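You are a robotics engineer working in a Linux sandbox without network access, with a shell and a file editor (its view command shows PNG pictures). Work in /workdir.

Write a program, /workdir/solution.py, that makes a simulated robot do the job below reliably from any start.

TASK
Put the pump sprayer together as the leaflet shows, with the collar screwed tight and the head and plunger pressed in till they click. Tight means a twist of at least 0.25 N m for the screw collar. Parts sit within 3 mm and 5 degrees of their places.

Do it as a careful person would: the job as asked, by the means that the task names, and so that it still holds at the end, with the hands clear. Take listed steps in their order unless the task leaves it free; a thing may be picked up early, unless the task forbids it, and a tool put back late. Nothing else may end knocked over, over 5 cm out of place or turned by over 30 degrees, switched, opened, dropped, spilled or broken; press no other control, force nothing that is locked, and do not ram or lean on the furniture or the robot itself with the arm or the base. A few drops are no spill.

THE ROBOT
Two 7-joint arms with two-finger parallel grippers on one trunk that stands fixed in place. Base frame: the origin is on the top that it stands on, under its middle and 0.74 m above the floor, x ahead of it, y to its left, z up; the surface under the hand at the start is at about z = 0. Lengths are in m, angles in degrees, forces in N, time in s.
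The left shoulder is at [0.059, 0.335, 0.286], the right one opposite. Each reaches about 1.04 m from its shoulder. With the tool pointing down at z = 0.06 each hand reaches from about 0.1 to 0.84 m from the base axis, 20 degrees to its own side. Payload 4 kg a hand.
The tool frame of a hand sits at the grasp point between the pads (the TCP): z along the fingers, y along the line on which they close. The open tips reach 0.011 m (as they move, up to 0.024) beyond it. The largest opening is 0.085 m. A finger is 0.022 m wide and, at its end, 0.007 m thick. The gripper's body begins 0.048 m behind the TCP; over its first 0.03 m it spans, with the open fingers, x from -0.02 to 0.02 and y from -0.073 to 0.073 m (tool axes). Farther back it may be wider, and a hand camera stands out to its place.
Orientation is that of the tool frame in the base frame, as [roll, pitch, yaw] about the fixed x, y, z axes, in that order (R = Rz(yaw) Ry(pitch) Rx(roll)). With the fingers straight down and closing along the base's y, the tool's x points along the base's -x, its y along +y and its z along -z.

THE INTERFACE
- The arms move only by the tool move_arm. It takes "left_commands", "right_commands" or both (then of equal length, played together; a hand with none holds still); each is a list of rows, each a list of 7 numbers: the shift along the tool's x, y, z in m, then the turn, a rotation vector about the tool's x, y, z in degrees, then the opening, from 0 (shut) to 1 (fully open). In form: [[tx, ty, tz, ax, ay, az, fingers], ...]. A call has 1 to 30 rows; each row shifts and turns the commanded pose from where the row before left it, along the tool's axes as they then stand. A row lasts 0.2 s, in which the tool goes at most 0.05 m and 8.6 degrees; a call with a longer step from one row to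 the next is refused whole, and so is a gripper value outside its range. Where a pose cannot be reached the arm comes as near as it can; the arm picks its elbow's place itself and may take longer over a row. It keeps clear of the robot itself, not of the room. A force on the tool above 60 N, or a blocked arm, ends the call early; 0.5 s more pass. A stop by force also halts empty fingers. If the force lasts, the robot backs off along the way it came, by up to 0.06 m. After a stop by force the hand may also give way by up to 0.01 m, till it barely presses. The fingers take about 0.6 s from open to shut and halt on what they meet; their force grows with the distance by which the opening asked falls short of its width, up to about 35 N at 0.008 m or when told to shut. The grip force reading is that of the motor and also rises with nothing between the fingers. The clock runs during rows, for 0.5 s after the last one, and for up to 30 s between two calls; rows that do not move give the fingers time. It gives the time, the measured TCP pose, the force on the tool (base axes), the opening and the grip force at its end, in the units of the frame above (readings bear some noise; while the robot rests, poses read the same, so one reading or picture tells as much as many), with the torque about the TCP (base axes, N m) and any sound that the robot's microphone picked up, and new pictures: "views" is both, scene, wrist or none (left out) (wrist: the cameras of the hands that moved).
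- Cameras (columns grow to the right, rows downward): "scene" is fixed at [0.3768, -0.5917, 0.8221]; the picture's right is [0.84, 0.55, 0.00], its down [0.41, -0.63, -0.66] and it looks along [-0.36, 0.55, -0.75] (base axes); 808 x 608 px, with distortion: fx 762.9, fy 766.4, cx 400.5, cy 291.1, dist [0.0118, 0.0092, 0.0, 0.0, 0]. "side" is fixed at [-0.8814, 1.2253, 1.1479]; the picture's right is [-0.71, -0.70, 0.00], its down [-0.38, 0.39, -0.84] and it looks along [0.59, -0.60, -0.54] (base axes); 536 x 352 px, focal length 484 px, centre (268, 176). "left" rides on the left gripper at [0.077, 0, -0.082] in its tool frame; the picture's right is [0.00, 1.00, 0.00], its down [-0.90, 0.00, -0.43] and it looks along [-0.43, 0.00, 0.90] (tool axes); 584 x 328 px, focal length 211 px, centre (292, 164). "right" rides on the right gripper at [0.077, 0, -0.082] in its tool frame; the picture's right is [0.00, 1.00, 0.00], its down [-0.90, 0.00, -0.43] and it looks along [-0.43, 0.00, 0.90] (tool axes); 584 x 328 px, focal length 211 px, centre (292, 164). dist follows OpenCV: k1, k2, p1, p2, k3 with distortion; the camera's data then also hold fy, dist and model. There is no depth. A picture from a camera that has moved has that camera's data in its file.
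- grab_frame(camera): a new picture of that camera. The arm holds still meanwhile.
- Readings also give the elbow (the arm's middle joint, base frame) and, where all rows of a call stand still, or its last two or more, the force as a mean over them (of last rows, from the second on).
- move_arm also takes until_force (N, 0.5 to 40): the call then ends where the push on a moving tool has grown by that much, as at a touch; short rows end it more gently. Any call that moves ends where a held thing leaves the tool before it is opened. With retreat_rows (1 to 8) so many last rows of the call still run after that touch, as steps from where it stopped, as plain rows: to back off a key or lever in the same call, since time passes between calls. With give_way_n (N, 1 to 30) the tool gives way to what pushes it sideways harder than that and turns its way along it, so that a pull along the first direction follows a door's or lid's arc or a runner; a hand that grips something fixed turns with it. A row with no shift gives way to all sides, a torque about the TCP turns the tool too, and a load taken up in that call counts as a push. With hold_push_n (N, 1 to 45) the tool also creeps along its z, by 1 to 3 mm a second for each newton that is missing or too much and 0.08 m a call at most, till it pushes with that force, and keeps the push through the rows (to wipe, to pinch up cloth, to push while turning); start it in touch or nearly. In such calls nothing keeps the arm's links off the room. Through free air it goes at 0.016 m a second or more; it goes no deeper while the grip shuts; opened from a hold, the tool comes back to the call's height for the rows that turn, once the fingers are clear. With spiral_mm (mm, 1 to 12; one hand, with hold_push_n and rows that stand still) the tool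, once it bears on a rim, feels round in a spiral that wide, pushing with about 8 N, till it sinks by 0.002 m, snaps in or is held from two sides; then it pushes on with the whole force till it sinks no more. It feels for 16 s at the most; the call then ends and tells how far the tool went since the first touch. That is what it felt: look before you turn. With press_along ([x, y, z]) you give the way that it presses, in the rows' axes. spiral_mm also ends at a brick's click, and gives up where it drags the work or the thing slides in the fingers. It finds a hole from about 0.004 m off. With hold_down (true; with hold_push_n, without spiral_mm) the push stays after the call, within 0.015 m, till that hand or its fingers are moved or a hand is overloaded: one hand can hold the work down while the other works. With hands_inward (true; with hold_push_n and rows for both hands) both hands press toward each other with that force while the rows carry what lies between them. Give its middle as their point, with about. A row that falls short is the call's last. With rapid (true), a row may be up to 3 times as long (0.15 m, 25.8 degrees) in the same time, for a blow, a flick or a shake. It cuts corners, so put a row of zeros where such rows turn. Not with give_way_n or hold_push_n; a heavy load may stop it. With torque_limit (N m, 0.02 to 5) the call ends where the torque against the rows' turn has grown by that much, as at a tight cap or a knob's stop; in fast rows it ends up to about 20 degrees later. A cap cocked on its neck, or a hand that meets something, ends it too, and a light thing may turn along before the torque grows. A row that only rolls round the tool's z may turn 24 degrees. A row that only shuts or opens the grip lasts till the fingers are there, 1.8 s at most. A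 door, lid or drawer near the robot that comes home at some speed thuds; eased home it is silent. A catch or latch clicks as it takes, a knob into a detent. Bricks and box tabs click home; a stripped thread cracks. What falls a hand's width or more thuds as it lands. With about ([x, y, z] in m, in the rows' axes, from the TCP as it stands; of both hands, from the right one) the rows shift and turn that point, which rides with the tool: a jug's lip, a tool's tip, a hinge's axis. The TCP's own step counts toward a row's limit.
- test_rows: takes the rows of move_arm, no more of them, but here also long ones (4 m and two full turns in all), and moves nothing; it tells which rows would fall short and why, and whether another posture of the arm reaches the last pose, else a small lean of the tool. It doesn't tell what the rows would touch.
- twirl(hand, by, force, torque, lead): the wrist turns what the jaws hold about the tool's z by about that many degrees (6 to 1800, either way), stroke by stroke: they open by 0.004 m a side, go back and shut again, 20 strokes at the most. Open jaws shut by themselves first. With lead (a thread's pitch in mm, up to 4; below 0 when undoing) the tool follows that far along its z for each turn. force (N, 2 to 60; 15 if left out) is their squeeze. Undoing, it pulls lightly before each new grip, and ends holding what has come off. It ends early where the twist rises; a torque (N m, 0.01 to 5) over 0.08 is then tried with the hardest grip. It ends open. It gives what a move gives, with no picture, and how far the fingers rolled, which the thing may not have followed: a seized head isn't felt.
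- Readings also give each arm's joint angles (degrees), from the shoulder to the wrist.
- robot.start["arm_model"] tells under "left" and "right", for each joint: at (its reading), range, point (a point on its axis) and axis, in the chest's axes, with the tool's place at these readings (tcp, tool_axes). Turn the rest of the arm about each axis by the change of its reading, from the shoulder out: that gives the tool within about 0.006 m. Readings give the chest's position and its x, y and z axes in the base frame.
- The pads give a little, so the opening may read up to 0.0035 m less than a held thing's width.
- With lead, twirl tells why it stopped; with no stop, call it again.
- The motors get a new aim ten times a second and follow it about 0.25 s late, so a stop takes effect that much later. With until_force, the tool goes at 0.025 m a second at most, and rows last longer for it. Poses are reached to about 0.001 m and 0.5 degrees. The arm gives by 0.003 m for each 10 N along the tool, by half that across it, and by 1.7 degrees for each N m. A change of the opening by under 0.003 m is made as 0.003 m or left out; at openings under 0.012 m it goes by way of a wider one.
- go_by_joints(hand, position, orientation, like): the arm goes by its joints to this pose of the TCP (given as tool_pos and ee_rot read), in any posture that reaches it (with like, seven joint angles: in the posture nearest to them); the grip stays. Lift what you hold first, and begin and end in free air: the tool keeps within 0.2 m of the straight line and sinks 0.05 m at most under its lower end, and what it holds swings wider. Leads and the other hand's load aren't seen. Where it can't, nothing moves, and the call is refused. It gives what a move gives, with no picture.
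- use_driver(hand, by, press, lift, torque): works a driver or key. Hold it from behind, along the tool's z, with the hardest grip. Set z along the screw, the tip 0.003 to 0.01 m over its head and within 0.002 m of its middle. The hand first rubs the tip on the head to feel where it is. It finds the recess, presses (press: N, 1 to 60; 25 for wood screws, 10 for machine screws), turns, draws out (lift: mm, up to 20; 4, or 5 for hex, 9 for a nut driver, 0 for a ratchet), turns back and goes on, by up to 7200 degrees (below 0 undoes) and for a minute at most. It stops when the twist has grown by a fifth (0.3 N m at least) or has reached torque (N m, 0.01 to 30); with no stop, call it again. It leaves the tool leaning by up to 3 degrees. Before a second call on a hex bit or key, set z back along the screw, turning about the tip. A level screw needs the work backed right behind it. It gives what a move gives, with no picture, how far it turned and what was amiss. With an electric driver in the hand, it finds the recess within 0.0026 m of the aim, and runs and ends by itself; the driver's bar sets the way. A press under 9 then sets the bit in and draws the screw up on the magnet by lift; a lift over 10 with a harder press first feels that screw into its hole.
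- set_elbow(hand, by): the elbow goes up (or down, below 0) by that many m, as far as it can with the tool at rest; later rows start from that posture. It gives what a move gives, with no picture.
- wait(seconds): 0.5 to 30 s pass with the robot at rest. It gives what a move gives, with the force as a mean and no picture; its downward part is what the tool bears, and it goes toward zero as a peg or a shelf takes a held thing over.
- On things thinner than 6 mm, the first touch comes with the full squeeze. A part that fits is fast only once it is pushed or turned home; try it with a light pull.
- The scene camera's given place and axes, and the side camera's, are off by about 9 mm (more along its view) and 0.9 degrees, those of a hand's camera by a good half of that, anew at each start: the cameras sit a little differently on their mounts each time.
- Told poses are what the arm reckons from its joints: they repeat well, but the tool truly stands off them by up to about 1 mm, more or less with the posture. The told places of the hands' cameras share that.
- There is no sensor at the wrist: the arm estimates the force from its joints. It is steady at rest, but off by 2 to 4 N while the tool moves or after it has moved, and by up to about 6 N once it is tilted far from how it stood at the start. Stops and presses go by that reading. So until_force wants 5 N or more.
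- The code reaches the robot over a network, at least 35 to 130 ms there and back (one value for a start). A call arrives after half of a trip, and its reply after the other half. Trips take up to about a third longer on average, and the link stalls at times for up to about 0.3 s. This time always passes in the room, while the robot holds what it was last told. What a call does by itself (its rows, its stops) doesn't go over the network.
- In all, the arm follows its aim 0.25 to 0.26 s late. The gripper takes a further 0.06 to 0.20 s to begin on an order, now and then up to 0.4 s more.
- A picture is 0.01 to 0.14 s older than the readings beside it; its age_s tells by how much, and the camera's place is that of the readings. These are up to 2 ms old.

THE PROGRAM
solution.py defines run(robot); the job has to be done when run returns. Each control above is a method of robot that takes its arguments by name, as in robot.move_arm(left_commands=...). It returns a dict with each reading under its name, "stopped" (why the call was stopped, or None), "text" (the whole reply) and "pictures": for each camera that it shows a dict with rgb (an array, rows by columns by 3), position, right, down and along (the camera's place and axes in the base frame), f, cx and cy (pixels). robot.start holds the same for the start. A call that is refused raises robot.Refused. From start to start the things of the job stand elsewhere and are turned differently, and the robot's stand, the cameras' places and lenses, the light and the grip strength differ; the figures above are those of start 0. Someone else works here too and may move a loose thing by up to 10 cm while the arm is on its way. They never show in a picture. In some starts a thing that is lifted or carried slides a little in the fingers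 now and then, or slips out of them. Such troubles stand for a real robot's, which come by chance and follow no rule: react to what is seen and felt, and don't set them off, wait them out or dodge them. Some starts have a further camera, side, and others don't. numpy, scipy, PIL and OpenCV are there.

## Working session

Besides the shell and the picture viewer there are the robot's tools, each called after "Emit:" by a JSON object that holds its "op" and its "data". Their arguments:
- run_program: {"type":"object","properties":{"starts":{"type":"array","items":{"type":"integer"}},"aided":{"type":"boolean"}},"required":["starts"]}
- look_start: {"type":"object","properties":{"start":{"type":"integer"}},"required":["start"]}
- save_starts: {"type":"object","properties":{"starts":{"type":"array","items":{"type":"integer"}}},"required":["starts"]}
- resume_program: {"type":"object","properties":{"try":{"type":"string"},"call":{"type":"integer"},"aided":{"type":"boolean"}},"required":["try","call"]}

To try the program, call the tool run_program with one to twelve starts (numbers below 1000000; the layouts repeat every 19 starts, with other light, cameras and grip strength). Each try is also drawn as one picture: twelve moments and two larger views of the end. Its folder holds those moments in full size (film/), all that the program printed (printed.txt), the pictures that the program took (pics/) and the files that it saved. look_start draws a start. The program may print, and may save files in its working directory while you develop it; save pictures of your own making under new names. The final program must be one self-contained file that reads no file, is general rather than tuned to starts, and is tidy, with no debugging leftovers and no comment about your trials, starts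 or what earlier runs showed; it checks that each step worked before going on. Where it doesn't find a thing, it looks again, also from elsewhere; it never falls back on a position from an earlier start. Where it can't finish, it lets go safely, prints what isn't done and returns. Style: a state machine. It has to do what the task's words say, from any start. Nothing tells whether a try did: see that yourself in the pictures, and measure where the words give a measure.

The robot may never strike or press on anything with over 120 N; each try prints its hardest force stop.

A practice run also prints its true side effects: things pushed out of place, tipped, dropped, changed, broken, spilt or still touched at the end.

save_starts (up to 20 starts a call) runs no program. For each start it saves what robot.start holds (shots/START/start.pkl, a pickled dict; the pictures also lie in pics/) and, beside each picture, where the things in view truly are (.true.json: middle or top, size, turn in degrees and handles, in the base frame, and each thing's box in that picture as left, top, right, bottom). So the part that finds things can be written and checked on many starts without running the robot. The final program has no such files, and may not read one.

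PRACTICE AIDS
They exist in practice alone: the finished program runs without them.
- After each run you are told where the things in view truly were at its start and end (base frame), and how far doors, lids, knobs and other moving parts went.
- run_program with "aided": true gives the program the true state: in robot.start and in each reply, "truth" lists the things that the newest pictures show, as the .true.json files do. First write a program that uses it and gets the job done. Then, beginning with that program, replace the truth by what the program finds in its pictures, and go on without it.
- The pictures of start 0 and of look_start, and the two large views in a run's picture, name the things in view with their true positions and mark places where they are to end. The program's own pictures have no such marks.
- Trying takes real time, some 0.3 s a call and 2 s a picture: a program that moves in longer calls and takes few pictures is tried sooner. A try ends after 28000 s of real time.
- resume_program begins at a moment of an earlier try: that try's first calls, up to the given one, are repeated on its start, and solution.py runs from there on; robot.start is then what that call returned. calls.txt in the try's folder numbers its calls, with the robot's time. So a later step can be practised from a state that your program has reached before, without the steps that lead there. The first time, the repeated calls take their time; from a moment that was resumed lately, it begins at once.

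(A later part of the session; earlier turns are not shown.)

View /workdir/v/a.png

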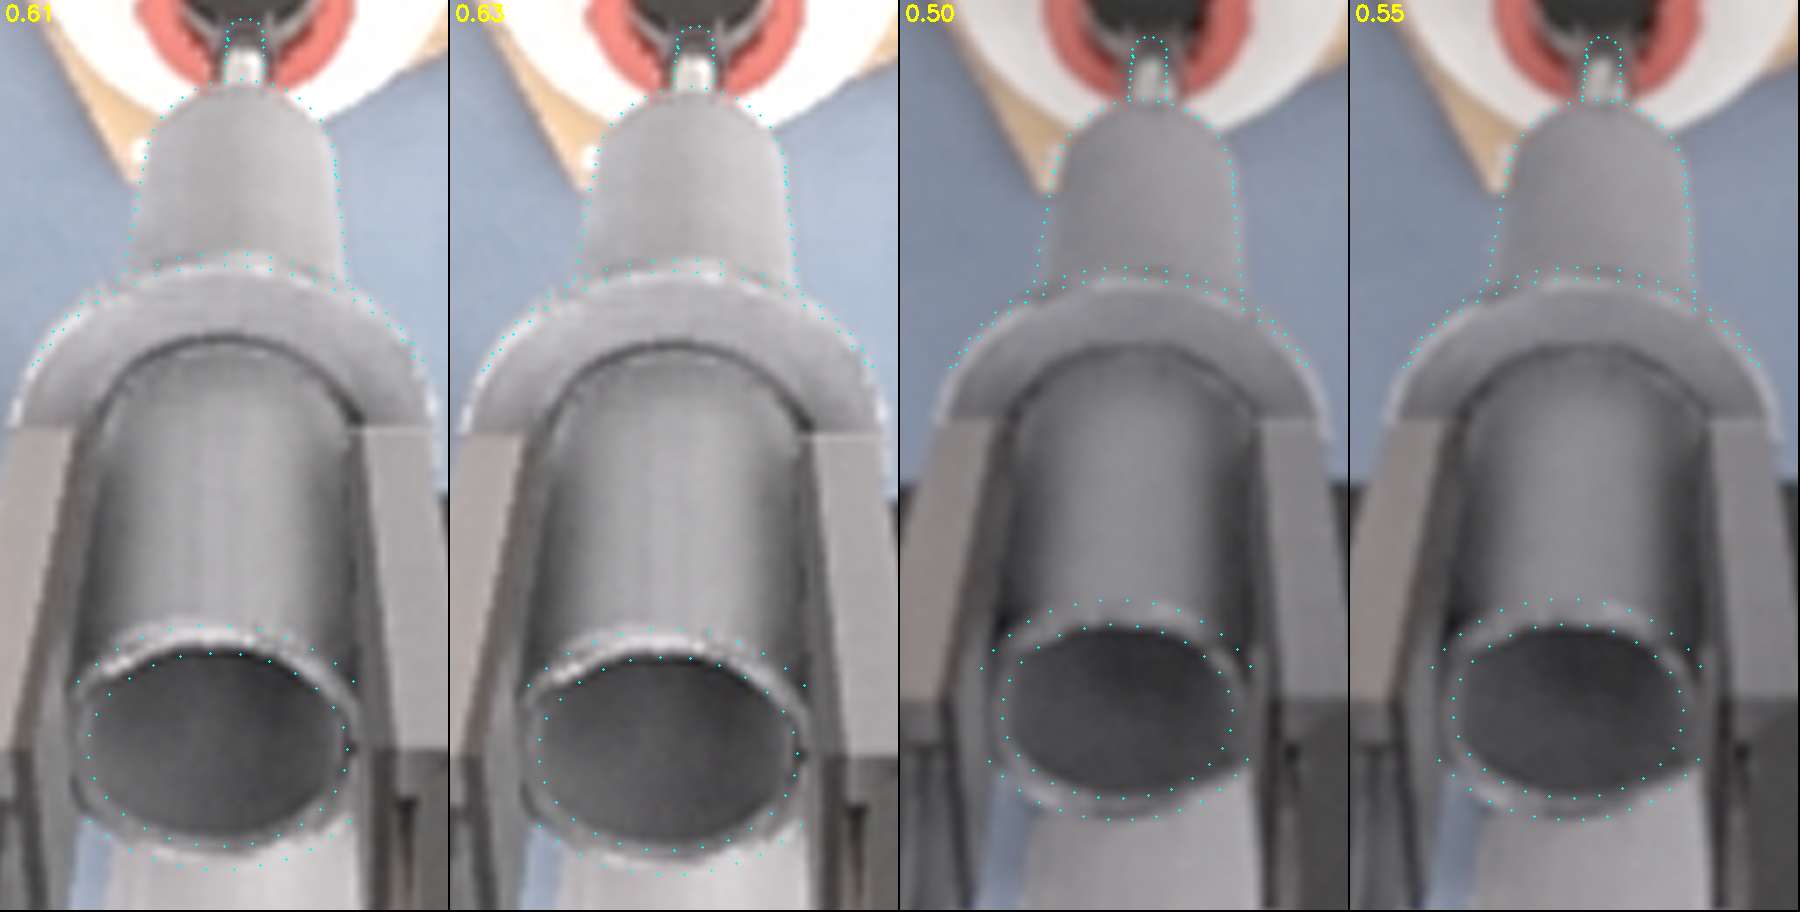

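```bash
cd /workdir; ls; ls dev dev/p runs | head -150; cat dev/p/10_geometry.py
```

```text
dev
pics
rect_leaf.py
runs
shots
solution.py
start0
v
dev:
autofit.py
base.py
cal1.py
data.py
dims.py
e1.py
e10.py
e2.py
e3.py
e4.py
e5.py
e6.py
e7.py
e8.py
e9.py
geo1.py
held.py
kin.py
logger.py
mont.py
offline.py
p
pic.py
refcal.py
refmounts.pkl
selfmounts.pkl
show.py
t1.py
t_cal.py
t_cal2.py
t_plan.py
t_route.py
t_track.py
truth.py

dev/p:
10_geometry.py
15_parts.py
20_arm.py
30_plan.py
40_shapes.py
45_vision.py

runs:
002_start1
003_start10
004_start10
005_start10
006_start10
007_start10
008_start10
009_start10
009_start14
009_start5
010_start10
010_start5
011_start0
011_start11
011_start3
011_start8
012_start0
012_start1
012_start11
012_start12
012_start13
012_start2
012_start3
012_start4
012_start6
012_start7
012_start8
012_start9
013_start10
014_start10
015_start10
015_start29
015_start48
015_start67
016_start15
016_start16
016_start17
016_start18
016_start19
016_start24
016_start26
016_start27
016_start30
016_start33
016_start46
016_start49
"""Assembles the pump sprayer: seal, barrel, screw collar, head and plunger, in the leaflet's order.

Lengths are in metres, angles in degrees and poses are 4 x 4 matrices in the base frame.
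A part's frame sits in the middle of its top face, with z up along its axis.
"""
import heapq
import itertools
import math
from dataclasses import dataclass

import cv2
import numpy as np
from scipy.optimize import least_squares
from scipy.spatial.transform import Rotation


class Setback(Exception):
    """A step did not work out; the state machine decides what to try next."""


# ---------------------------------------------------------------- geometry

UP = np.array([0.0, 0.0, 1.0])


def frame(position=(0, 0, 0), axes=None):
    pose = np.eye(4)
    pose[:3, 3] = position
    if axes is not None:
        pose[:3, :3] = axes
    return pose


def shift(x=0.0, y=0.0, z=0.0):
    return frame((x, y, z))


def turn(axis, degrees):
    return frame(axes=Rotation.from_euler(axis, degrees, degrees=True).as_matrix())


def raised(pose, height):
    return shift(z=height) @ pose


def pointing_down(position, heading, lean=0.0):
    """A tool pose with the fingers down and the camera standing out toward the heading."""
    return frame(position) @ turn("z", heading) @ turn("x", 180) @ turn("y", lean)


def twisted(twist):
    """The pose for a shift and a rotation vector in degrees, or a stack of poses for rows of them."""
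    poses = np.tile(np.eye(4), (*twist.shape[:-1], 1, 1))
    poses[..., :3, 3] = twist[..., :3]
    poses[..., :3, :3] = Rotation.from_rotvec(twist[..., 3:], degrees=True).as_matrix()
    return poses


def twist_of(pose):
    return np.r_[pose[:3, 3], Rotation.from_matrix(pose[:3, :3]).as_rotvec(degrees=True)]


def moved(pose, points):
    """Points carried by a pose, or by each of a stack of poses."""
    offset = pose[:3, 3] if pose.ndim == 2 else pose[:, None, :3, 3]
    return np.asarray(points) @ np.swapaxes(pose[..., :3, :3], -1, -2) + offset


def bearing(vector):
    return math.degrees(math.atan2(vector[1], vector[0]))


def wrapped(angle, period=360.0):
    return (angle + period / 2) % period - period / 2


def unit(vectors):
    return vectors / np.linalg.norm(vectors, axis=-1, keepdims=True)


def tilt(pose):
    return math.degrees(math.acos(np.clip(pose[2, 2], -1, 1)))


def gap(a, b):
    """The level distance between two poses."""
    return float(np.linalg.norm(a[:2, 3] - b[:2, 3]))


class Solids:
    """Boxes with rounded edges; a rod is such a box without width."""

    def __init__(self):
        self.poses, self.halves, self.radii = [], [], []

    def box(self, pose, low, high, radius=0.0):
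        low, high = np.array(low, float), np.array(high, float)
        self.poses.append(pose @ frame((low + high) / 2))
        self.halves.append((high - low) / 2)
        self.radii.append(radius)

    def rod(self, start, end, radius):
        along = np.subtract(end, start)
        axes = Rotation.align_vectors([along], [UP])[0].as_matrix()
        self.box(frame(start, axes), (0, 0, 0), (0, 0, np.linalg.norm(along)), radius)

    def distance(self, points):
        poses = np.array(self.poses)
        local = (points[None] - poses[:, None, :3, 3]) @ poses[:, :3, :3]
        beyond = np.abs(local) - np.array(self.halves)[:, None]
        each = np.linalg.norm(np.maximum(beyond, 0), axis=2) + np.minimum(beyond.max(2), 0)
        return (each - np.array(self.radii)[:, None]).min(0)


class Chain:
    """The kinematics of one arm, from the robot's own description (joint angles in radians)."""

    def __init__(self, model, chest):
        self.rest = np.radians(model["at"])
        self.limits = np.radians(model["range"])
        self.points = moved(chest, model["point"])
        self.axes = unit(np.array(model["axis"])) @ chest[:3, :3].T
        tool_axes = Rotation.from_matrix(np.array(model["tool_axes"]).T).as_matrix()
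        self.tool = chest @ frame(model["tcp"], tool_axes)
        self.cross = np.cross(np.eye(3)[None], self.axes[:, None])
        self.shoulder = self.points[1]

    def forward(self, joints):
        """The tool's pose, and a point on each joint's axis with that axis."""
        angles = (joints - self.rest)[:, None, None]
        turns = np.eye(3) + np.sin(angles) * self.cross + (1 - np.cos(angles)) * self.cross @ self.cross
        spin, offset = np.eye(3), np.zeros(3)
        points, axes = np.empty((7, 3)), np.empty((7, 3))
        for i in range(7):
            points[i], axes[i] = spin @ self.points[i] + offset, spin @ self.axes[i]
            spin = spin @ turns[i]
            offset = points[i] - spin @ self.points[i]
        return frame(offset, spin) @ self.tool, points, axes

    def solve(self, goal, seed):
        """Joint angles for a pose, with the upper arm's roll as in the seed; None if out of reach."""
        joints = np.array(seed, float)
        for _ in range(50):
            pose, points, axes = self.forward(joints)
            twist = cv2.Rodrigues(goal[:3, :3] @ pose[:3, :3].T)[0].ravel()
            error = np.r_[goal[:3, 3] - pose[:3, 3], 0.3 * twist, 0.1 * (seed[2] - joints[2])]
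            if np.abs(error).max() < 2e-4:
                joints = wrapped(joints, 2 * np.pi)
                spare = np.minimum(joints - self.limits[:, 0], self.limits[:, 1] - joints)
                straight = joints[3] < math.radians(15)
                return None if straight or spare.min() < math.radians(3) else joints
            slope = np.vstack([np.cross(axes, pose[:3, 3] - points).T, 0.3 * axes.T, 0.1 * np.eye(7)[2]])
            step = np.linalg.solve(slope.T @ slope + 1e-5 * np.eye(7), slope.T @ error)
            joints += step * min(1.0, 0.4 / np.abs(step).max())
        return None

    def posture(self, goal):
        """The plain elbow-up posture for a pose, or None."""
        wrist = moved(goal, (0, 0, -WRIST_TO_TOOL))
        swing = math.radians(bearing(wrist - self.shoulder)) * np.sign(self.axes[0, 2])
        seed = np.array([swing, 0.4, 0.0, 1.6, 0.0, 1.1, 0.0])
        seed[6] = math.radians(wrapped(bearing(self.forward(seed)[0][:3, 0]) - bearing(goal[:3, 0])))
        return self.solve(goal, seed)


# ---------------------------------------------------------------- the hand's shape

WRIST_TO_TOOL = 0.309
FULL_OPENING = 0.085


def fingertip(width):
    """How far the fingertips reach beyond the tool point at this opening."""
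    return math.sqrt(0.057 ** 2 - (width / 2 - 0.005) ** 2) - 0.0326


def finger_balls(width):
    """The fingers as rows of x, y, z and radius in the tool frame."""
    return np.array([(x, side * (width / 2 + 0.006), fingertip(width) - back, 0.0075)
                     for side in (-1, 1) for x in (-0.005, 0.005) for back in (0.0075, 0.019, 0.031)])


def hand_balls(width):
    """The rest of the hand: linkage, palm, wrist and camera."""
    balls = [(0, 0, -back, 0.042) for back in (0.115, 0.145, 0.175, 0.205, 0.24, 0.275)]
    balls += [(0.083, 0, -0.094, 0.023), (0.055, 0, -0.112, 0.016)]
    balls += [(-0.044, 0, -0.09, 0.022), (-0.044, 0, -0.11, 0.022)]
    for side in (-1, 1):
        balls += [(0, side * (width / 2 + 0.02), fingertip(width) - 0.05, 0.018),
                  (0, side * 0.053, -0.055, 0.02), (0, side * 0.053, -0.078, 0.02),
                  (0, side * 0.015, -0.072, 0.028), (0.06, side * 0.028, -0.153, 0.026)]
    return np.array(balls)


def link_balls(points):
    """The upper arm and the forearm, given the points on the joints' axes."""
    shoulder, elbow, wrist = points[1], points[3], points[5]
    balls = [(*(shoulder + (elbow - shoulder) * s), 0.05) for s in np.linspace(0.3, 0.9, 5)]
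    balls += [(*(elbow + (wrist - elbow) * s), 0.048) for s in np.linspace(0.2, 0.8, 4)]
    return np.array(balls + [(*elbow, 0.07), (*wrist, 0.06)])


def clearance(solids, poses, balls):
    """The least distance between the solids and balls that ride on a pose, or on each of many poses."""
    centres = moved(poses, balls[:, :3])
    return (solids.distance(centres.reshape(-1, 3)).reshape(centres.shape[:-1]) - balls[:, 3]).min(-1)
```

```bash
cd /workdir; cat dev/p/15_parts.py dev/p/20_arm.py
```

```text
# ---------------------------------------------------------------- the parts

@dataclass(frozen=True)
class Part:
    name: str
    width: float        # across the place where the fingers take it
    hold: float         # how far that place lies below the top face
    bite: float         # how far the fingertips reach past it
    squeeze: float      # the opening asked for while it is held
    balls: tuple        # its shape, as rows of x, y, z and radius
    stored: float       # the height of the top face where it waits
    lift: float         # how far it has to rise to come free
    gates: tuple        # heights of the top face over the neck at which an edge has to find a hole
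    seat: float         # the height of the top face over the neck when it is in place
    push: float = 0.0   # the force that makes it click home, if it is a push fit
    headings: tuple = tuple(range(0, 360, 5))


SEAL = Part("seal", width=0.040, hold=0.003, bite=0.005, squeeze=0.0, stored=0.012, lift=0.04,
            gates=(0.012,), seat=0.004, balls=((0, 0, -0.012, 0.02),))
BARREL = Part("barrel", width=0.024, hold=0.016, bite=0.012, squeeze=0.0, stored=0.170, lift=0.135,
              gates=(0.160, 0.106), seat=0.044,
              balls=((0, 0, -0.012, 0.013), (0, 0, -0.038, 0.02), (0, 0, -0.065, 0.013), (0, 0, -0.09, 0.013),
                     (0, 0, -0.12, 0.008), (0, 0, -0.148, 0.008)))
COLLAR = Part("collar", width=0.052, hold=0.009, bite=0.008, squeeze=0.0, stored=0.022, lift=0.04,
              gates=(0.066, 0.047, 0.030), seat=0.021, balls=((0, 0, -0.018, 0.028),))
HEAD = Part("head", width=0.038, hold=0.012, bite=0.011, squeeze=0.0, stored=0.040, lift=0.05,
            gates=(0.075,), seat=0.044, push=30.0, headings=(0, 180),
            balls=((0, 0, -0.018, 0.021), (-0.035, 0, -0.013, 0.014), (-0.06, 0, -0.013, 0.014),
                   (-0.083, 0, -0.013, 0.014), (0.035, 0, -0.013, 0.01), (0.06, 0, -0.013, 0.01),
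                   (0.086, 0, -0.013, 0.01)))
PLUNGER = Part("plunger", width=0.034, hold=0.009, bite=0.009, squeeze=0.0, stored=0.158, lift=0.11,
               gates=(0.162,), seat=0.072, push=25.0,
               balls=((0, 0, -0.016, 0.018), (0, 0, -0.05, 0.011), (0, 0, -0.08, 0.011), (0, 0, -0.108, 0.011)))
STEPS = (SEAL, BARREL, COLLAR, HEAD, PLUNGER)

NECK_HEIGHT = 0.129
COLLAR_TIGHT = 0.012    # the collar's top over the neck once it is screwed down
THREAD_PITCH = 3.0      # mm
TIGHTENING = 0.4        # N m


def grasp_on(part, heading, lean):
    """The tool's pose in the part's frame."""
    depth = part.hold - 0.005 * abs(math.sin(math.radians(lean)))
    return pointing_down((0, 0, -depth), heading, lean) @ shift(z=part.bite - fingertip(part.width))


# ---------------------------------------------------------------- moving the arms

class Link:
    """The robot's controls and its latest readings."""

    def __init__(self, robot):
        self.robot = robot
        self.readings = robot.start

    def call(self, control, **arguments):
        try:
            reply = getattr(self.robot, control)(**arguments)
        except self.robot.Refused as refusal:
            raise Setback(f"{control} was refused: {refusal}") from refusal
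        if "left_tool_pos" in reply:
            self.readings = reply
        return reply


class Arm:
    """One arm with its gripper: readings and plain moves."""

    def __init__(self, link, side):
        start = link.readings
        self.link, self.side = link, side
        self.chain = Chain(start["arm_model"][side], frame(start["chest position"], np.array(start["chest axes"]).T))
        self.opening = FULL_OPENING
        outward = np.sign(self.chain.shoulder[1])
        self.rest = pointing_down((0.3, 0.6 * outward, 0.38), 45 * outward)

    def reading(self, name):
        return self.link.readings[f"{self.side}_{name}"]

    @property
    def pose(self):
        return frame(self.reading("tool_pos"), Rotation.from_euler("xyz", self.reading("ee_rot"), degrees=True).as_matrix())

    @property
    def joints(self):
        return np.radians(self.reading("joint angles"))

    @property
    def width(self):
        return self.reading("gripper_width")

    def rows(self, start, goal, step=0.04):
        way = goal[:3, 3] - start[:3, 3]
        spin = Rotation.from_matrix(start[:3, :3].T @ goal[:3, :3]).as_rotvec()
        count = max(1, math.ceil(np.linalg.norm(way) / step), math.ceil(math.degrees(np.linalg.norm(spin)) / 8))
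        axes = [start[:3, :3] @ Rotation.from_rotvec(spin * i / count).as_matrix() for i in range(count)]
        return [[*(a.T @ way / count), *np.degrees(spin / count)] for a in axes]

    def commands(self, rows):
        fingers = min(1.0, self.opening / FULL_OPENING)
        return {f"{self.side}_commands": [[*map(float, row), fingers] for row in rows]}

    def move(self, rows, **options):
        for first in range(0, len(rows), 30):
            reply = self.link.call("move_arm", **self.commands(rows[first:first + 30]), **options)
            if any("out of reach" in key for key in reply):
                raise Setback(f"the {self.side} arm fell short")
            if reply["stopped"]:
                break
        return reply

    def line(self, goal, step=0.04, **options):
        return self.move(self.rows(self.pose, goal, step), **options)

    def pause(self, rows=1, **options):
        return self.move([[0] * 6] * rows, **options)

    def set_opening(self, width):
        self.opening = width
        return self.pause(2)

    def can_follow(self, poses):
        poses = [self.pose, *poses]
        rows = [row for a, b in zip(poses, poses[1:]) for row in self.rows(a, b)]
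        return not any("fall short" in key for key in self.link.call("test_rows", **self.commands(rows[:30])))

    def swing(self, goal, joints):
        angles = Rotation.from_matrix(goal[:3, :3]).as_euler("xyz", degrees=True)
        return self.link.call("go_by_joints", hand=self.side, position=goal[:3, 3].tolist(),
                              orientation=angles.tolist(), like=np.degrees(joints).tolist())
```

```bash
cd /workdir; cat dev/p/30_plan.py
```

```text
# ---------------------------------------------------------------- planning

class Table:
    """Where things are, as far as they have been seen."""

    def __init__(self):
        self.parts = {}
        self.bottle = self.rack = self.board = self.leaflet = None

    def solids(self, without=None):
        solids = Solids()
        solids.box(frame(), (-1, -1, -0.1), (1, 1, 0))
        solids.box(frame(), (0.68, -1, 0), (1, 1, 1))
        if self.bottle is not None:
            solids.box(self.bottle, (-0.07, -0.07, -NECK_HEIGHT), (0.07, 0.07, -0.12))
            solids.box(self.bottle, (-0.056, -0.056, -NECK_HEIGHT), (0.056, 0.056, -0.1))
            solids.box(self.bottle, (0, 0, -0.1), (0, 0, -0.057), 0.046)
            solids.box(self.bottle, (0, 0, -0.03), (0, 0, -0.018), 0.02)
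        if self.rack is not None:
            solids.box(self.rack, (-0.046, -0.033, 0), (0.102, 0.033, 0.13))
        if self.board is not None:
            solids.box(self.board, (-0.093, -0.03, 0), (0.034, 0.03, 0.009))
        if self.leaflet is not None:
            solids.box(self.leaflet @ turn("y", 30), (0, -0.22, 0), (0.1, 0.22, 0.32))
        for part, pose in self.parts.items():
            if part is not without:
                for *centre, radius in part.balls:
                    solids.box(pose, centre, centre, radius)
        return solids


class Space:
    """The room that one arm has to move in."""

    def __init__(self, arm, other_arm, other_joints, table, without=None):
        self.arm = arm
        self.things = table.solids(without)
        self.things.box(frame(), (-0.09, -0.03, 0), (0.067, 0.03, 0.102))
        self.body = Solids()
        self.body.rod((0, 0, 0), (0, 0, 0.03), 0.047)
        self.body.rod((0.005, 0, 0.1), (-0.27, 0, 1.0), 0.018)
        for each in (arm, other_arm):
            self.body.rod(each.chain.shoulder * (1, 1, 0), each.chain.shoulder, 0.05)
        points = other_arm.chain.forward(other_joints)[1]
        for joint in (1, 3):
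            self.body.rod(points[joint], points[joint + 2], 0.055)

    def spare(self, poses, width, joints=None, load=None, caution=0.0):
        """The least room left, beyond the safety margins, with the tool at a pose or at each of many."""
        fingers, hand = finger_balls(width), hand_balls(width)
        if load is not None:
            hand = np.r_[hand, load]
        spare = np.min([clearance(self.things, raised(poses, 0.01), fingers) - 0.001 - 2 * caution,
                        clearance(self.things, poses, hand) - 0.005 - caution,
                        clearance(self.body, poses, np.r_[fingers, hand]) - 0.011], axis=0)
        if joints is not None:
            links = link_balls(self.arm.chain.forward(joints)[1])
            spare = min(spare, *(clearance(solids, frame(), links) - 0.01 for solids in (self.things, self.body)))
        return spare

    def reach(self, pose, width, rise):
        """The postures at a pose and straight above it, with the least room on the way; None if out of reach."""
        postures = [self.arm.chain.posture(pose)]
        poses = [raised(pose, height) for height in np.linspace(0, rise, 4)]
        for each in poses[1:]:
            if postures[-1] is not None:
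                postures.append(self.arm.chain.solve(each, postures[-1]))
        if postures[-1] is None:
            return None
        return postures, min(self.spare(each, width, joints) for each, joints in zip(poses, postures))

    def free_between(self, start, end, width, load):
        steps = max(2, math.ceil(math.degrees(np.abs(end - start)[:6].max()) / 2),
                    math.ceil(math.degrees(abs(end[6] - start[6])) / 8))
        return all(self.spare(self.arm.chain.forward(joints)[0], width, joints, load, caution=0.012) > 0
                   for joints in np.linspace(start, end, steps))

    def gateways(self, pose, joints, width, load):
        """Poses near this one that a straight move reaches, as (distance, pose, posture)."""
        inward = unit((np.array([0.25, 0.0, 0.0]) - pose[:3, 3]) * (1, 1, 0) + (1e-6, 0, 0))
        found = [(0.0, pose, joints)]
        for direction in (UP, -pose[:3, 2], unit(UP + inward)):
            posture = joints
            for distance in np.arange(0.02, 0.31, 0.02):
                gate = frame(direction * distance) @ pose
                posture = self.arm.chain.solve(gate, posture)
                if posture is None or (direction is not UP and self.spare(gate, width, posture, load) < 0):
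                    break
                if round(distance * 100) % 6 == 4:
                    found.append((distance + 0.05 * (direction is not UP), gate, posture))
        return found

    def route(self, joints, goal, width, load):
        """A straight move out, a swing of the joints and a straight move in; None if there is none."""
        posture = self.arm.chain.posture(goal)
        if posture is None:
            return None
        exits = self.gateways(self.arm.chain.forward(joints)[0], joints, width, load)
        entries = self.gateways(goal, posture, width, load)
        for out, into in sorted(itertools.product(exits, entries), key=lambda pair: pair[0][0] + pair[1][0]):
            if self.free_between(out[2], into[2], width, load):
                return out, into
        return None


def strain(postures):
    """A cost for postures close to the limits of the elbow and the wrist."""
    angles = np.degrees(postures)
    return (max(0, angles[:, 3].max() - 137) / 8 + max(0, 50 - angles[:, 3].min()) / 20
            + max(0, np.abs(angles[:, 6]).max() - 120) / 100)


def crowding(spare):
    return math.inf if spare < 0 else 200 * max(0.0, 0.012 - spare)


def travel(space, goal, load=None, detour=True):
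    """Takes the tool to a pose in free air, clear of everything known."""
    arm = space.arm
    route = space.route(arm.joints, goal, arm.width, load)
    if route is None:
        if not detour:
            raise Setback(f"the {arm.side} arm has no free way")
        middle = np.array([0.25, 0.0, 0.38])
        travel(space, pointing_down(middle, bearing(middle - arm.chain.shoulder)), load, detour=False)
        return travel(space, goal, load, detour=False)
    (way_out, exit_pose, _), (way_in, entry_pose, posture) = route
    if way_out:
        check_free(arm.line(exit_pose))
    check_free(arm.swing(entry_pose, posture))
    if way_in:
        check_free(arm.line(goal, step=0.03))


def check_free(reply):
    if reply["stopped"]:
        raise Setback(f"a move was cut short: {reply['stopped']}")
    return reply


LOOK_HEIGHT = 0.06


def opening_for(part):
    return part.width + 0.022


def best_placing(space, part, grasp, target, wrist):
    """How to turn a held part about the bottle's axis, as (cost, turned target); None if there is no way."""
    options = []
    for spin in range(0, 360, 20) if part is not HEAD else (0,):
        turned = target @ turn("z", spin)
        way = space.reach(raised(turned, part.seat) @ grasp, opening_for(part),
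                          max(part.gates[0] - part.seat + 0.02, LOOK_HEIGHT))
        if way:
            postures, spare = way
            options.append((strain(postures) + crowding(spare) + abs(postures[-1][6] - wrist) / 10, turned))
    best = min(options, key=lambda option: option[0], default=None)
    return best if best and best[0] < math.inf else None


def grasps(spaces, part, place, target, busy_arm):
    """Ways to take a part and bring it to the bottle, as (space, grasp), the easiest first."""
    angles = list(itertools.product(part.headings, range(-35, 36, 5)))
    candidates = np.array([grasp_on(part, heading, lean) for heading, lean in angles])
    opening, queue = opening_for(part), []
    for number, space in enumerate(spaces):
        spares = np.minimum(space.spare(place @ candidates, opening), space.spare(raised(place, 0.03) @ candidates, opening))
        for index, (_, lean) in enumerate(angles):
            awkward = abs(lean) / 10 + 0.3 * (lean != 0) + 0.2 * (lean < 0) + 0.5 * (space.arm is not busy_arm)
            if spares[index] >= 0:
                queue.append((awkward + crowding(spares[index]), number, index, awkward, None))
    heapq.heapify(queue)
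    while queue:
        _, number, index, awkward, wrist = heapq.heappop(queue)
        space, grasp = spaces[number], candidates[index]
        if wrist is not None:
            if best_placing(space, part, grasp, target, wrist):
                yield space, grasp
        elif way := space.reach(place @ grasp, opening, max(part.lift, LOOK_HEIGHT)):
            postures, spare = way
            if spare >= 0:
                cost = awkward + crowding(spare) + strain(postures) + abs(postures[0][6]) / 20
                heapq.heappush(queue, (cost, number, index, awkward, postures[-1][6]))
```

```bash
cd /workdir; cat dev/p/40_shapes.py dev/p/45_vision.py
```

```text
# ---------------------------------------------------------------- what things look like

EDGE_SPACING = 0.002


def circle(radius, height, spacing):
    """Points round a level circle, and the tangents there."""
    angles = np.linspace(0, 2 * np.pi, max(12, round(2 * np.pi * radius / spacing)), endpoint=False)
    outward = np.c_[np.cos(angles), np.sin(angles), 0 * angles]
    return radius * outward + height * UP, np.cross(UP, outward)


def segment(start, end, spacing):
    """Points along a straight line, and the tangents there."""
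    count = min(60, max(1, round(np.linalg.norm(end - start) / spacing)))
    return start + np.outer((np.arange(count) + 0.5) / count, end - start), np.tile(unit(end - start), (count, 1))


def crossing(start, way, low, high):
    """The shares of their way at which rays enter and leave the space between two planes."""
    way = np.where(np.abs(way) < 1e-9, 1e-9, way)
    return np.sort([(low - start) / way, (high - start) / way], axis=0)


class Body:
    """A simple solid of one colour. With rounded edges it is a smaller core grown by that rounding."""

    def __init__(self, colour, rounding, pose):
        self.colour, self.rounding, self.pose = colour, rounding, pose

    def contour(self, eye):
        """Points on the edges that the body shows to an eye, and the tangents there."""
        points, tangents = map(np.vstack, zip(*self.edges(eye)))
        if not self.rounding:
            seen = ~self.hides(points, eye, -2e-4)
            return points[seen], tangents[seen]
        outward = unit(np.cross(tangents, eye - points))
        outward *= np.sign(((points - points.mean(0)) * outward).sum(1, keepdims=True))
        outermost = (points * outward).sum(1) > (outward @ points.T).max(1) - 1e-4
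        return (points + self.rounding * outward)[outermost], tangents[outermost]


class Drum(Body):
    """A cylinder about its own z axis, hollow if it has a bore."""

    def __init__(self, colour, radius, top, bottom, bore=0.0, rounding=0.0, pose=frame()):
        super().__init__(colour, rounding, pose)
        self.radius, self.top, self.bottom, self.bore = radius - rounding, top - rounding, bottom + rounding, bore

    def edges(self, eye):
        near, far = sorted((self.top, self.bottom), key=lambda height: abs(eye[2] - height))
        curves = [circle(self.radius, height, EDGE_SPACING) for height in (near, far)]
        if self.bore:
            curves.append(circle(self.bore, near, EDGE_SPACING))
        if math.hypot(*eye[:2]) > 1.5 * self.radius:
            spread = math.degrees(math.acos(self.radius / math.hypot(*eye[:2])))
            for side in (-1, 1):
                ends = moved(turn("z", bearing(eye) + side * spread), [(self.radius, 0, near), (self.radius, 0, far)])
                curves.append(segment(*ends, 2 * EDGE_SPACING))
        return curves

    def skin(self):
        ends = [((self.radius + self.bore) / 2, height) for height in (self.top, self.bottom)]
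        walls = [(self.radius, height) for height in np.linspace(self.top, self.bottom, 4)[1:3]]
        return np.vstack([circle(radius, height, 0.008)[0] for radius, height in ends + walls])

    def hides(self, points, eye, margin):
        way = eye - points
        a, b = (way[:, :2] ** 2).sum(1) + 1e-12, (points[:, :2] * way[:, :2]).sum(1)

        def within(radius):
            root = np.sqrt(np.maximum(b ** 2 - a * ((points[:, :2] ** 2).sum(1) - radius ** 2), 0))
            return (-b - root) / a, (-b + root) / a

        level = crossing(points[:, 2], way[:, 2], self.bottom - margin, self.top + margin)
        wall, hole = within(self.radius + margin), within(self.bore and self.bore - margin)
        enter, leave = np.maximum(np.maximum(level[0], wall[0]), 0), np.minimum(np.minimum(level[1], wall[1]), 1)
        return (enter < leave) & ((enter < hole[0]) | (leave > hole[1]))


class Block(Body):
    """A box between two corners."""

    def __init__(self, colour, low, high, rounding=0.0, pose=frame()):
        super().__init__(colour, rounding, pose)
        self.low, self.high = np.add(low, rounding), np.subtract(high, rounding)

    def edges(self, eye):
        return [segment(np.array(corner), np.where(np.arange(3) == axis, self.high, corner), EDGE_SPACING)
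                for corner in itertools.product(*zip(self.low, self.high)) for axis in range(3)
                if corner[axis] == self.low[axis] and self.high[axis] - self.low[axis] > 0.005]

    def skin(self):
        shares = [s for s in itertools.product((0, 0.2, 0.5, 0.8, 1), repeat=3) if s.count(0) + s.count(1) == 1]
        return self.low + np.array(shares) * (self.high - self.low)

    def hides(self, points, eye, margin):
        enter, leave = crossing(points, eye - points, self.low - margin, self.high + margin)
        return np.maximum(enter.max(1), 0) < np.minimum(leave.min(1), 1)


LANCE = shift(z=-0.0122) @ turn("y", 90)
SHAPES = {
    "bottle": (Drum("white", 0.0203, 0, -0.024, bore=0.0155), Drum("white", 0.0462, -0.022, -0.124, rounding=0.027)),
    "seal": (Drum("red", 0.0202, 0, -0.003, bore=0.0131), Drum("red", 0.015, -0.003, -0.012, bore=0.0131)),
    "barrel": (Drum("grey", 0.0116, 0, -0.0365, bore=0.0092), Drum("grey", 0.0198, -0.036, -0.0388),
               Drum("grey", 0.0126, -0.0385, -0.1024), Drum("grey", 0.003, -0.102, -0.157)),
    "collar": (Drum("dark", 0.0261, 0, -0.0216, bore=0.021), Drum("dark", 0.022, -0.0001, -0.003, bore=0.0129)),
    "head": (Drum("green", 0.0189, 0, -0.029, bore=0.0119),
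             Block("green", (-0.0916, -0.0107, -0.02), (-0.017, 0.0107, -0.0038), rounding=0.006),
             Block("dark", (-0.0573, -0.0067, -0.0069), (-0.0268, 0.0067, 0.0002), rounding=0.003),
             Drum("green", 0.0056, 0.072, 0.016, pose=LANCE), Drum("yellow", 0.0075, 0.0848, 0.0717, pose=LANCE)),
    "plunger": (Drum("yellow", 0.0169, 0, -0.0187, rounding=0.004), Drum("dark", 0.0137, -0.018, -0.0263),
                Drum("grey", 0.0042, -0.026, -0.107), Drum("red", 0.0084, -0.1058, -0.1146, rounding=0.001)),
}


def finger_blocks(width):
    """The fingers and their linkage in the tool frame, a little oversize."""
    tip = fingertip(width)
    return [Block("dark", low, high, pose=turn("z", side)) for side in (0, 180) for low, high in (
        ((-0.013, width / 2 - 0.0005, tip - 0.045), (0.013, width / 2 + 0.011, tip + 0.002)),
        ((-0.018, width / 2 + 0.006, -0.09), (0.018, width / 2 + 0.026, tip - 0.02)),
        ((-0.022, width / 2 + 0.002, -0.09), (0.022, width / 2 + 0.036, tip - 0.042)))]


# ---------------------------------------------------------------- seeing

EDGE_ERROR = 0.15       # pixels by which a whole outline may be off
FEWEST_POINTS = 25
SLIDE_DOUBT = 0.04      # how much better a slide has to fit the picture to be believed


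def ramp(values, zero, one):
    return np.clip((values - zero) / (one - zero), 0, 1)


def colour_maps(rgb):
    """For each colour's name, how well each pixel fits it, from 0 to 1."""
    red, green, blue = np.log(cv2.GaussianBlur(rgb, (0, 0), 0.7) + 8).transpose(2, 0, 1)
    hue, chroma = np.degrees(np.arctan2(green - blue, red - green)), np.hypot(green - blue, red - green)
    light = rgb.mean(2) / np.median(rgb[:len(rgb) * 2 // 3].mean(2))
    plain = ramp(chroma, 0.2, 0.12)

    def tinted(middle, spread, least):
        return ramp(np.abs(hue - middle), spread + 6, spread) * ramp(chroma, least - 0.1, least)

    return {"red": tinted(5, 22, 0.4), "yellow": tinted(84, 12, 0.5), "green": tinted(120, 18, 0.3),
            "wood": tinted(58, 12, 0.25), "white": plain * ramp(light, 0.95, 1.25),
            "grey": plain * ramp(light, 0.2, 0.35), "dark": ramp(chroma, 0.3, 0.2) * ramp(light, 0.95, 0.75)}


def camera_pose(picture):
    axes = Rotation.from_matrix(np.array([picture[name] for name in ("right", "down", "along")]).T)
    return frame(picture["position"], axes.as_matrix())


class View:
    """One picture of a hand camera, with the tool's pose and the camera's place on the tool."""

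    def __init__(self, picture, tool, width, mount):
        rgb = np.asarray(picture["rgb"], np.float32)
        self.tool, self.mount = tool, mount
        self.focal, self.middle = picture["f"], np.array([picture["cx"], picture["cy"]]) - 0.5
        self.size = np.array(rgb.shape[1::-1])
        self.fingers = [(block, tool) for block in finger_blocks(width)]
        self.colours = colour_maps(rgb)
        smooth = cv2.GaussianBlur(np.sqrt(rgb + 4), (0, 0), 0.7)
        self.slopes = [cv2.Scharr(smooth, -1, dx, 1 - dx, scale=1 / 32) for dx in (1, 0)]
        across = [((self.slopes[0] * math.cos(a) + self.slopes[1] * math.sin(a)) ** 2).sum(2)
                  for a in np.arange(8) * np.pi / 8]
        self.edges = np.array([ramp(np.sqrt(across[k]) - np.sqrt(across[k - 4]), 0.05, 0.5) for k in range(8)])

    @property
    def camera(self):
        return self.tool @ self.mount

    def project(self, points, mount=None):
        local = moved(np.linalg.inv(self.tool @ (self.mount if mount is None else mount)), points)
        return self.focal * local[..., :2] / np.maximum(local[..., 2:], 0.01) + self.middle

    def lookup(self, image, pixels, *layer):
        """The image's values at the nearest pixels; 0 outside the picture."""
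        whole = np.rint(pixels).astype(int)
        inside = np.clip(whole, 0, self.size - 1)
        return image[(*layer, inside[..., 1], inside[..., 0])] * (whole == inside).all(-1)

    def shows(self, points, bodies=()):
        """Which points lie in the picture and behind neither the fingers nor the given (body, pose) pairs."""
        pixels = self.project(points)
        seen = ((pixels > 2) & (pixels < self.size - 3)).all(1)
        for body, pose in (*self.fingers, *bodies):
            inverse = np.linalg.inv(pose @ body.pose)
            seen &= ~body.hides(moved(inverse, points), moved(inverse, self.camera[:3, 3]), 0.8 * body.rounding + 2e-4)
        return seen

    def contrast(self, pixels, normals):
        """How sharply the colour changes along the normals, at pixels that need not be whole."""
        slopes = [cv2.remap(slope, pixels.astype(np.float32), None, cv2.INTER_CUBIC) for slope in self.slopes]
        return np.linalg.norm(slopes[0] * normals[..., :1] + slopes[1] * normals[..., 1:], axis=-1)


class Outline:
    """The edges and coloured spots that a thing at a pose should show in a view, in the thing's frame."""

    def __init__(self, view, shape, pose, covers=()):
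        self.view, self.pose = view, pose
        points, tangents, self.spots = [], [], []
        for body in shape:
            others = [(other, pose) for other in shape if other is not body] + list(covers)
            eye = moved(np.linalg.inv(pose @ body.pose), view.camera[:3, 3])
            edge, along = body.contour(eye)
            seen = view.shows(moved(pose @ body.pose, edge), others)
            points.append(moved(body.pose, edge[seen]))
            tangents.append(along[seen] @ body.pose[:3, :3].T)
            skin = body.skin()
            seen = view.shows(moved(pose @ body.pose, skin), others) & ~body.hides(skin, eye, -2e-4)
            self.spots.append((body.colour, moved(body.pose, skin[seen])))
        self.points = np.vstack(points)
        steps = view.project(moved(pose, self.points + 1e-4 * np.vstack(tangents))) - view.project(moved(pose, self.points))
        self.normals = unit(steps[:, ::-1] * (1, -1) + 1e-12)
        self.targets = self.weights = None

    def scores(self, poses):
        """How well the picture bears the thing out, from 0 to 1, at each of many poses near this one."""
        view, spots = self.view, sum(len(points) for _, points in self.spots)
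        scores = np.zeros(len(poses))
        if len(self.points) < FEWEST_POINTS or spots < 6:
            return scores
        colour = sum(view.lookup(view.colours[name], view.project(moved(poses, points))).sum(1)
                     for name, points in self.spots) / spots
        hopeful = colour > 0.25
        layers = np.rint(np.arctan2(self.normals[:, 1], self.normals[:, 0]) / (np.pi / 8)).astype(int) % 8
        edges = view.lookup(view.edges, view.project(moved(poses[hopeful], self.points)), layers)
        scores[hopeful] = colour[hopeful] * edges.mean(1)
        return scores

    def best(self, poses):
        scores = self.scores(poses)
        return scores.max(), poses[scores.argmax()]

    def snap(self, reach):
        """Pairs each point with the sharpest edge within so many pixels of it."""
        offsets = np.arange(-reach - 0.25, reach + 0.3, 0.25)
        pixels = self.view.project(moved(self.pose, self.points))
        profile = self.view.contrast(pixels[:, None] + offsets[:, None] * self.normals[:, None], self.normals[:, None])
        inner = profile[:, 1:-1]
        peaks = inner * ((inner > profile[:, :-2]) & (inner >= profile[:, 2:]))
        best = (peaks * np.exp(-(offsets[1:-1] / reach) ** 2)).argmax(1)
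        self.targets = pixels + offsets[1:-1][best, None] * self.normals
        self.weights = ramp(peaks[np.arange(len(best)), best], 0.1, 0.6)
        return self

    def errors(self, pose, mount=None, slack=0.7):
        """Weighted misses of the paired points; those beyond the slack, in pixels, count for less and less."""
        misses = ((self.view.project(moved(pose, self.points), mount) - self.targets) * self.normals).sum(1)
        eased = np.sign(misses) * slack * np.sqrt(np.log1p((misses / slack) ** 2))
        return eased * self.weights / (EDGE_ERROR * math.sqrt(len(misses)))


def solve(errors, leeway, start):
    """The likeliest changes, given the errors that they leave and how large each may be expected to be."""
    leeway, changes = np.asarray(leeway, float), np.array(start, float)
    free = leeway > 0

    def residuals(shares):
        changes[free] = shares * leeway[free]
        return np.r_[errors(changes), shares]

    residuals(least_squares(residuals, changes[free] / leeway[free], method="lm", xtol=1e-4).x)
    return changes


def refine(views, shape, pose, leeway, covers=(), about=None, start=None):
    """Fits a thing's pose to the edges in the views.

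    The leeway tells how far it may be from the given pose, as shifts and turns in its own frame or in the
    frame about. The search begins at the pose start, if there is one.
    """
    about = pose if about is None else about
    relative = np.linalg.inv(about) @ pose
    twist = np.zeros(6) if start is None else twist_of(np.linalg.inv(about) @ start @ np.linalg.inv(relative))
    for reach in (3.0, 2.0, 1.5):
        outlines = [Outline(view, shape, about @ twisted(twist) @ relative, covers) for view in views]
        outlines = [outline.snap(reach) for outline in outlines if len(outline.points) >= FEWEST_POINTS]
        if outlines:
            twist = solve(lambda each: np.concatenate([o.errors(about @ twisted(each) @ relative) for o in outlines]),
                          leeway, twist)
    return about @ twisted(twist) @ relative


def score(view, shape, pose, covers=()):
    return Outline(view, shape, pose, covers).scores(pose[None])[0]


def grid(*spans):
    """Poses on a grid; each span is the twist's index, how far it goes either way and its step."""
    ticks = [[0.0]] * 6
    for index, reach, step in spans:
        ticks[index] = np.arange(-round(reach / step), round(reach / step) + 1) * step
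    return twisted(np.stack(np.meshgrid(*ticks), -1).reshape(-1, 6))


def scan(view, shape, pose, radius, covers=()):
    """The best level shift of a thing within the radius, as (score, pose)."""
    step = 1.3 * np.linalg.norm(pose[:3, 3] - view.camera[:3, 3]) / view.focal
    return Outline(view, shape, pose, covers).best(grid((0, radius, step), (1, radius, step)) @ pose)


def track(view, part, grip):
    """Where a held part sits after any slide between the fingers, as (score, pose in the tool frame)."""
    shape, held = SHAPES[part.name], view.tool @ grip
    about = view.tool @ frame(moved(grip, (0, 0, -part.hold)))
    spin = 2.0 if part is HEAD else 0.0
    still = refine([view], shape, held, (4e-4, 3e-4, 3e-4, 0.3, 0.3, spin / 4), about=about)
    found = [(score(view, shape, still) + SLIDE_DOUBT, still)]
    shifts, tilts = grid((0, 0.015, 7e-4), (2, 0.03, 7e-4)), grid((3, 9, 0.4), (4, 16, 0.4))
    for stages in ((shifts, tilts), (tilts, shifts), (grid((5, 7 * spin, 0.5)), grid((2, 0.03, 5e-4)), tilts)):
        pose = held
        for moves in stages:
            pose = Outline(view, shape, pose).best(about @ moves @ np.linalg.inv(about) @ pose)[1]
        pose = refine([view], shape, held, (0.003, 5e-4, 0.01, 1.5, 1.5, spin), about=about, start=pose)
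        found.append((score(view, shape, pose), pose))
    best, pose = max(found, key=lambda option: option[0])
    return best, np.linalg.inv(view.tool) @ pose
```

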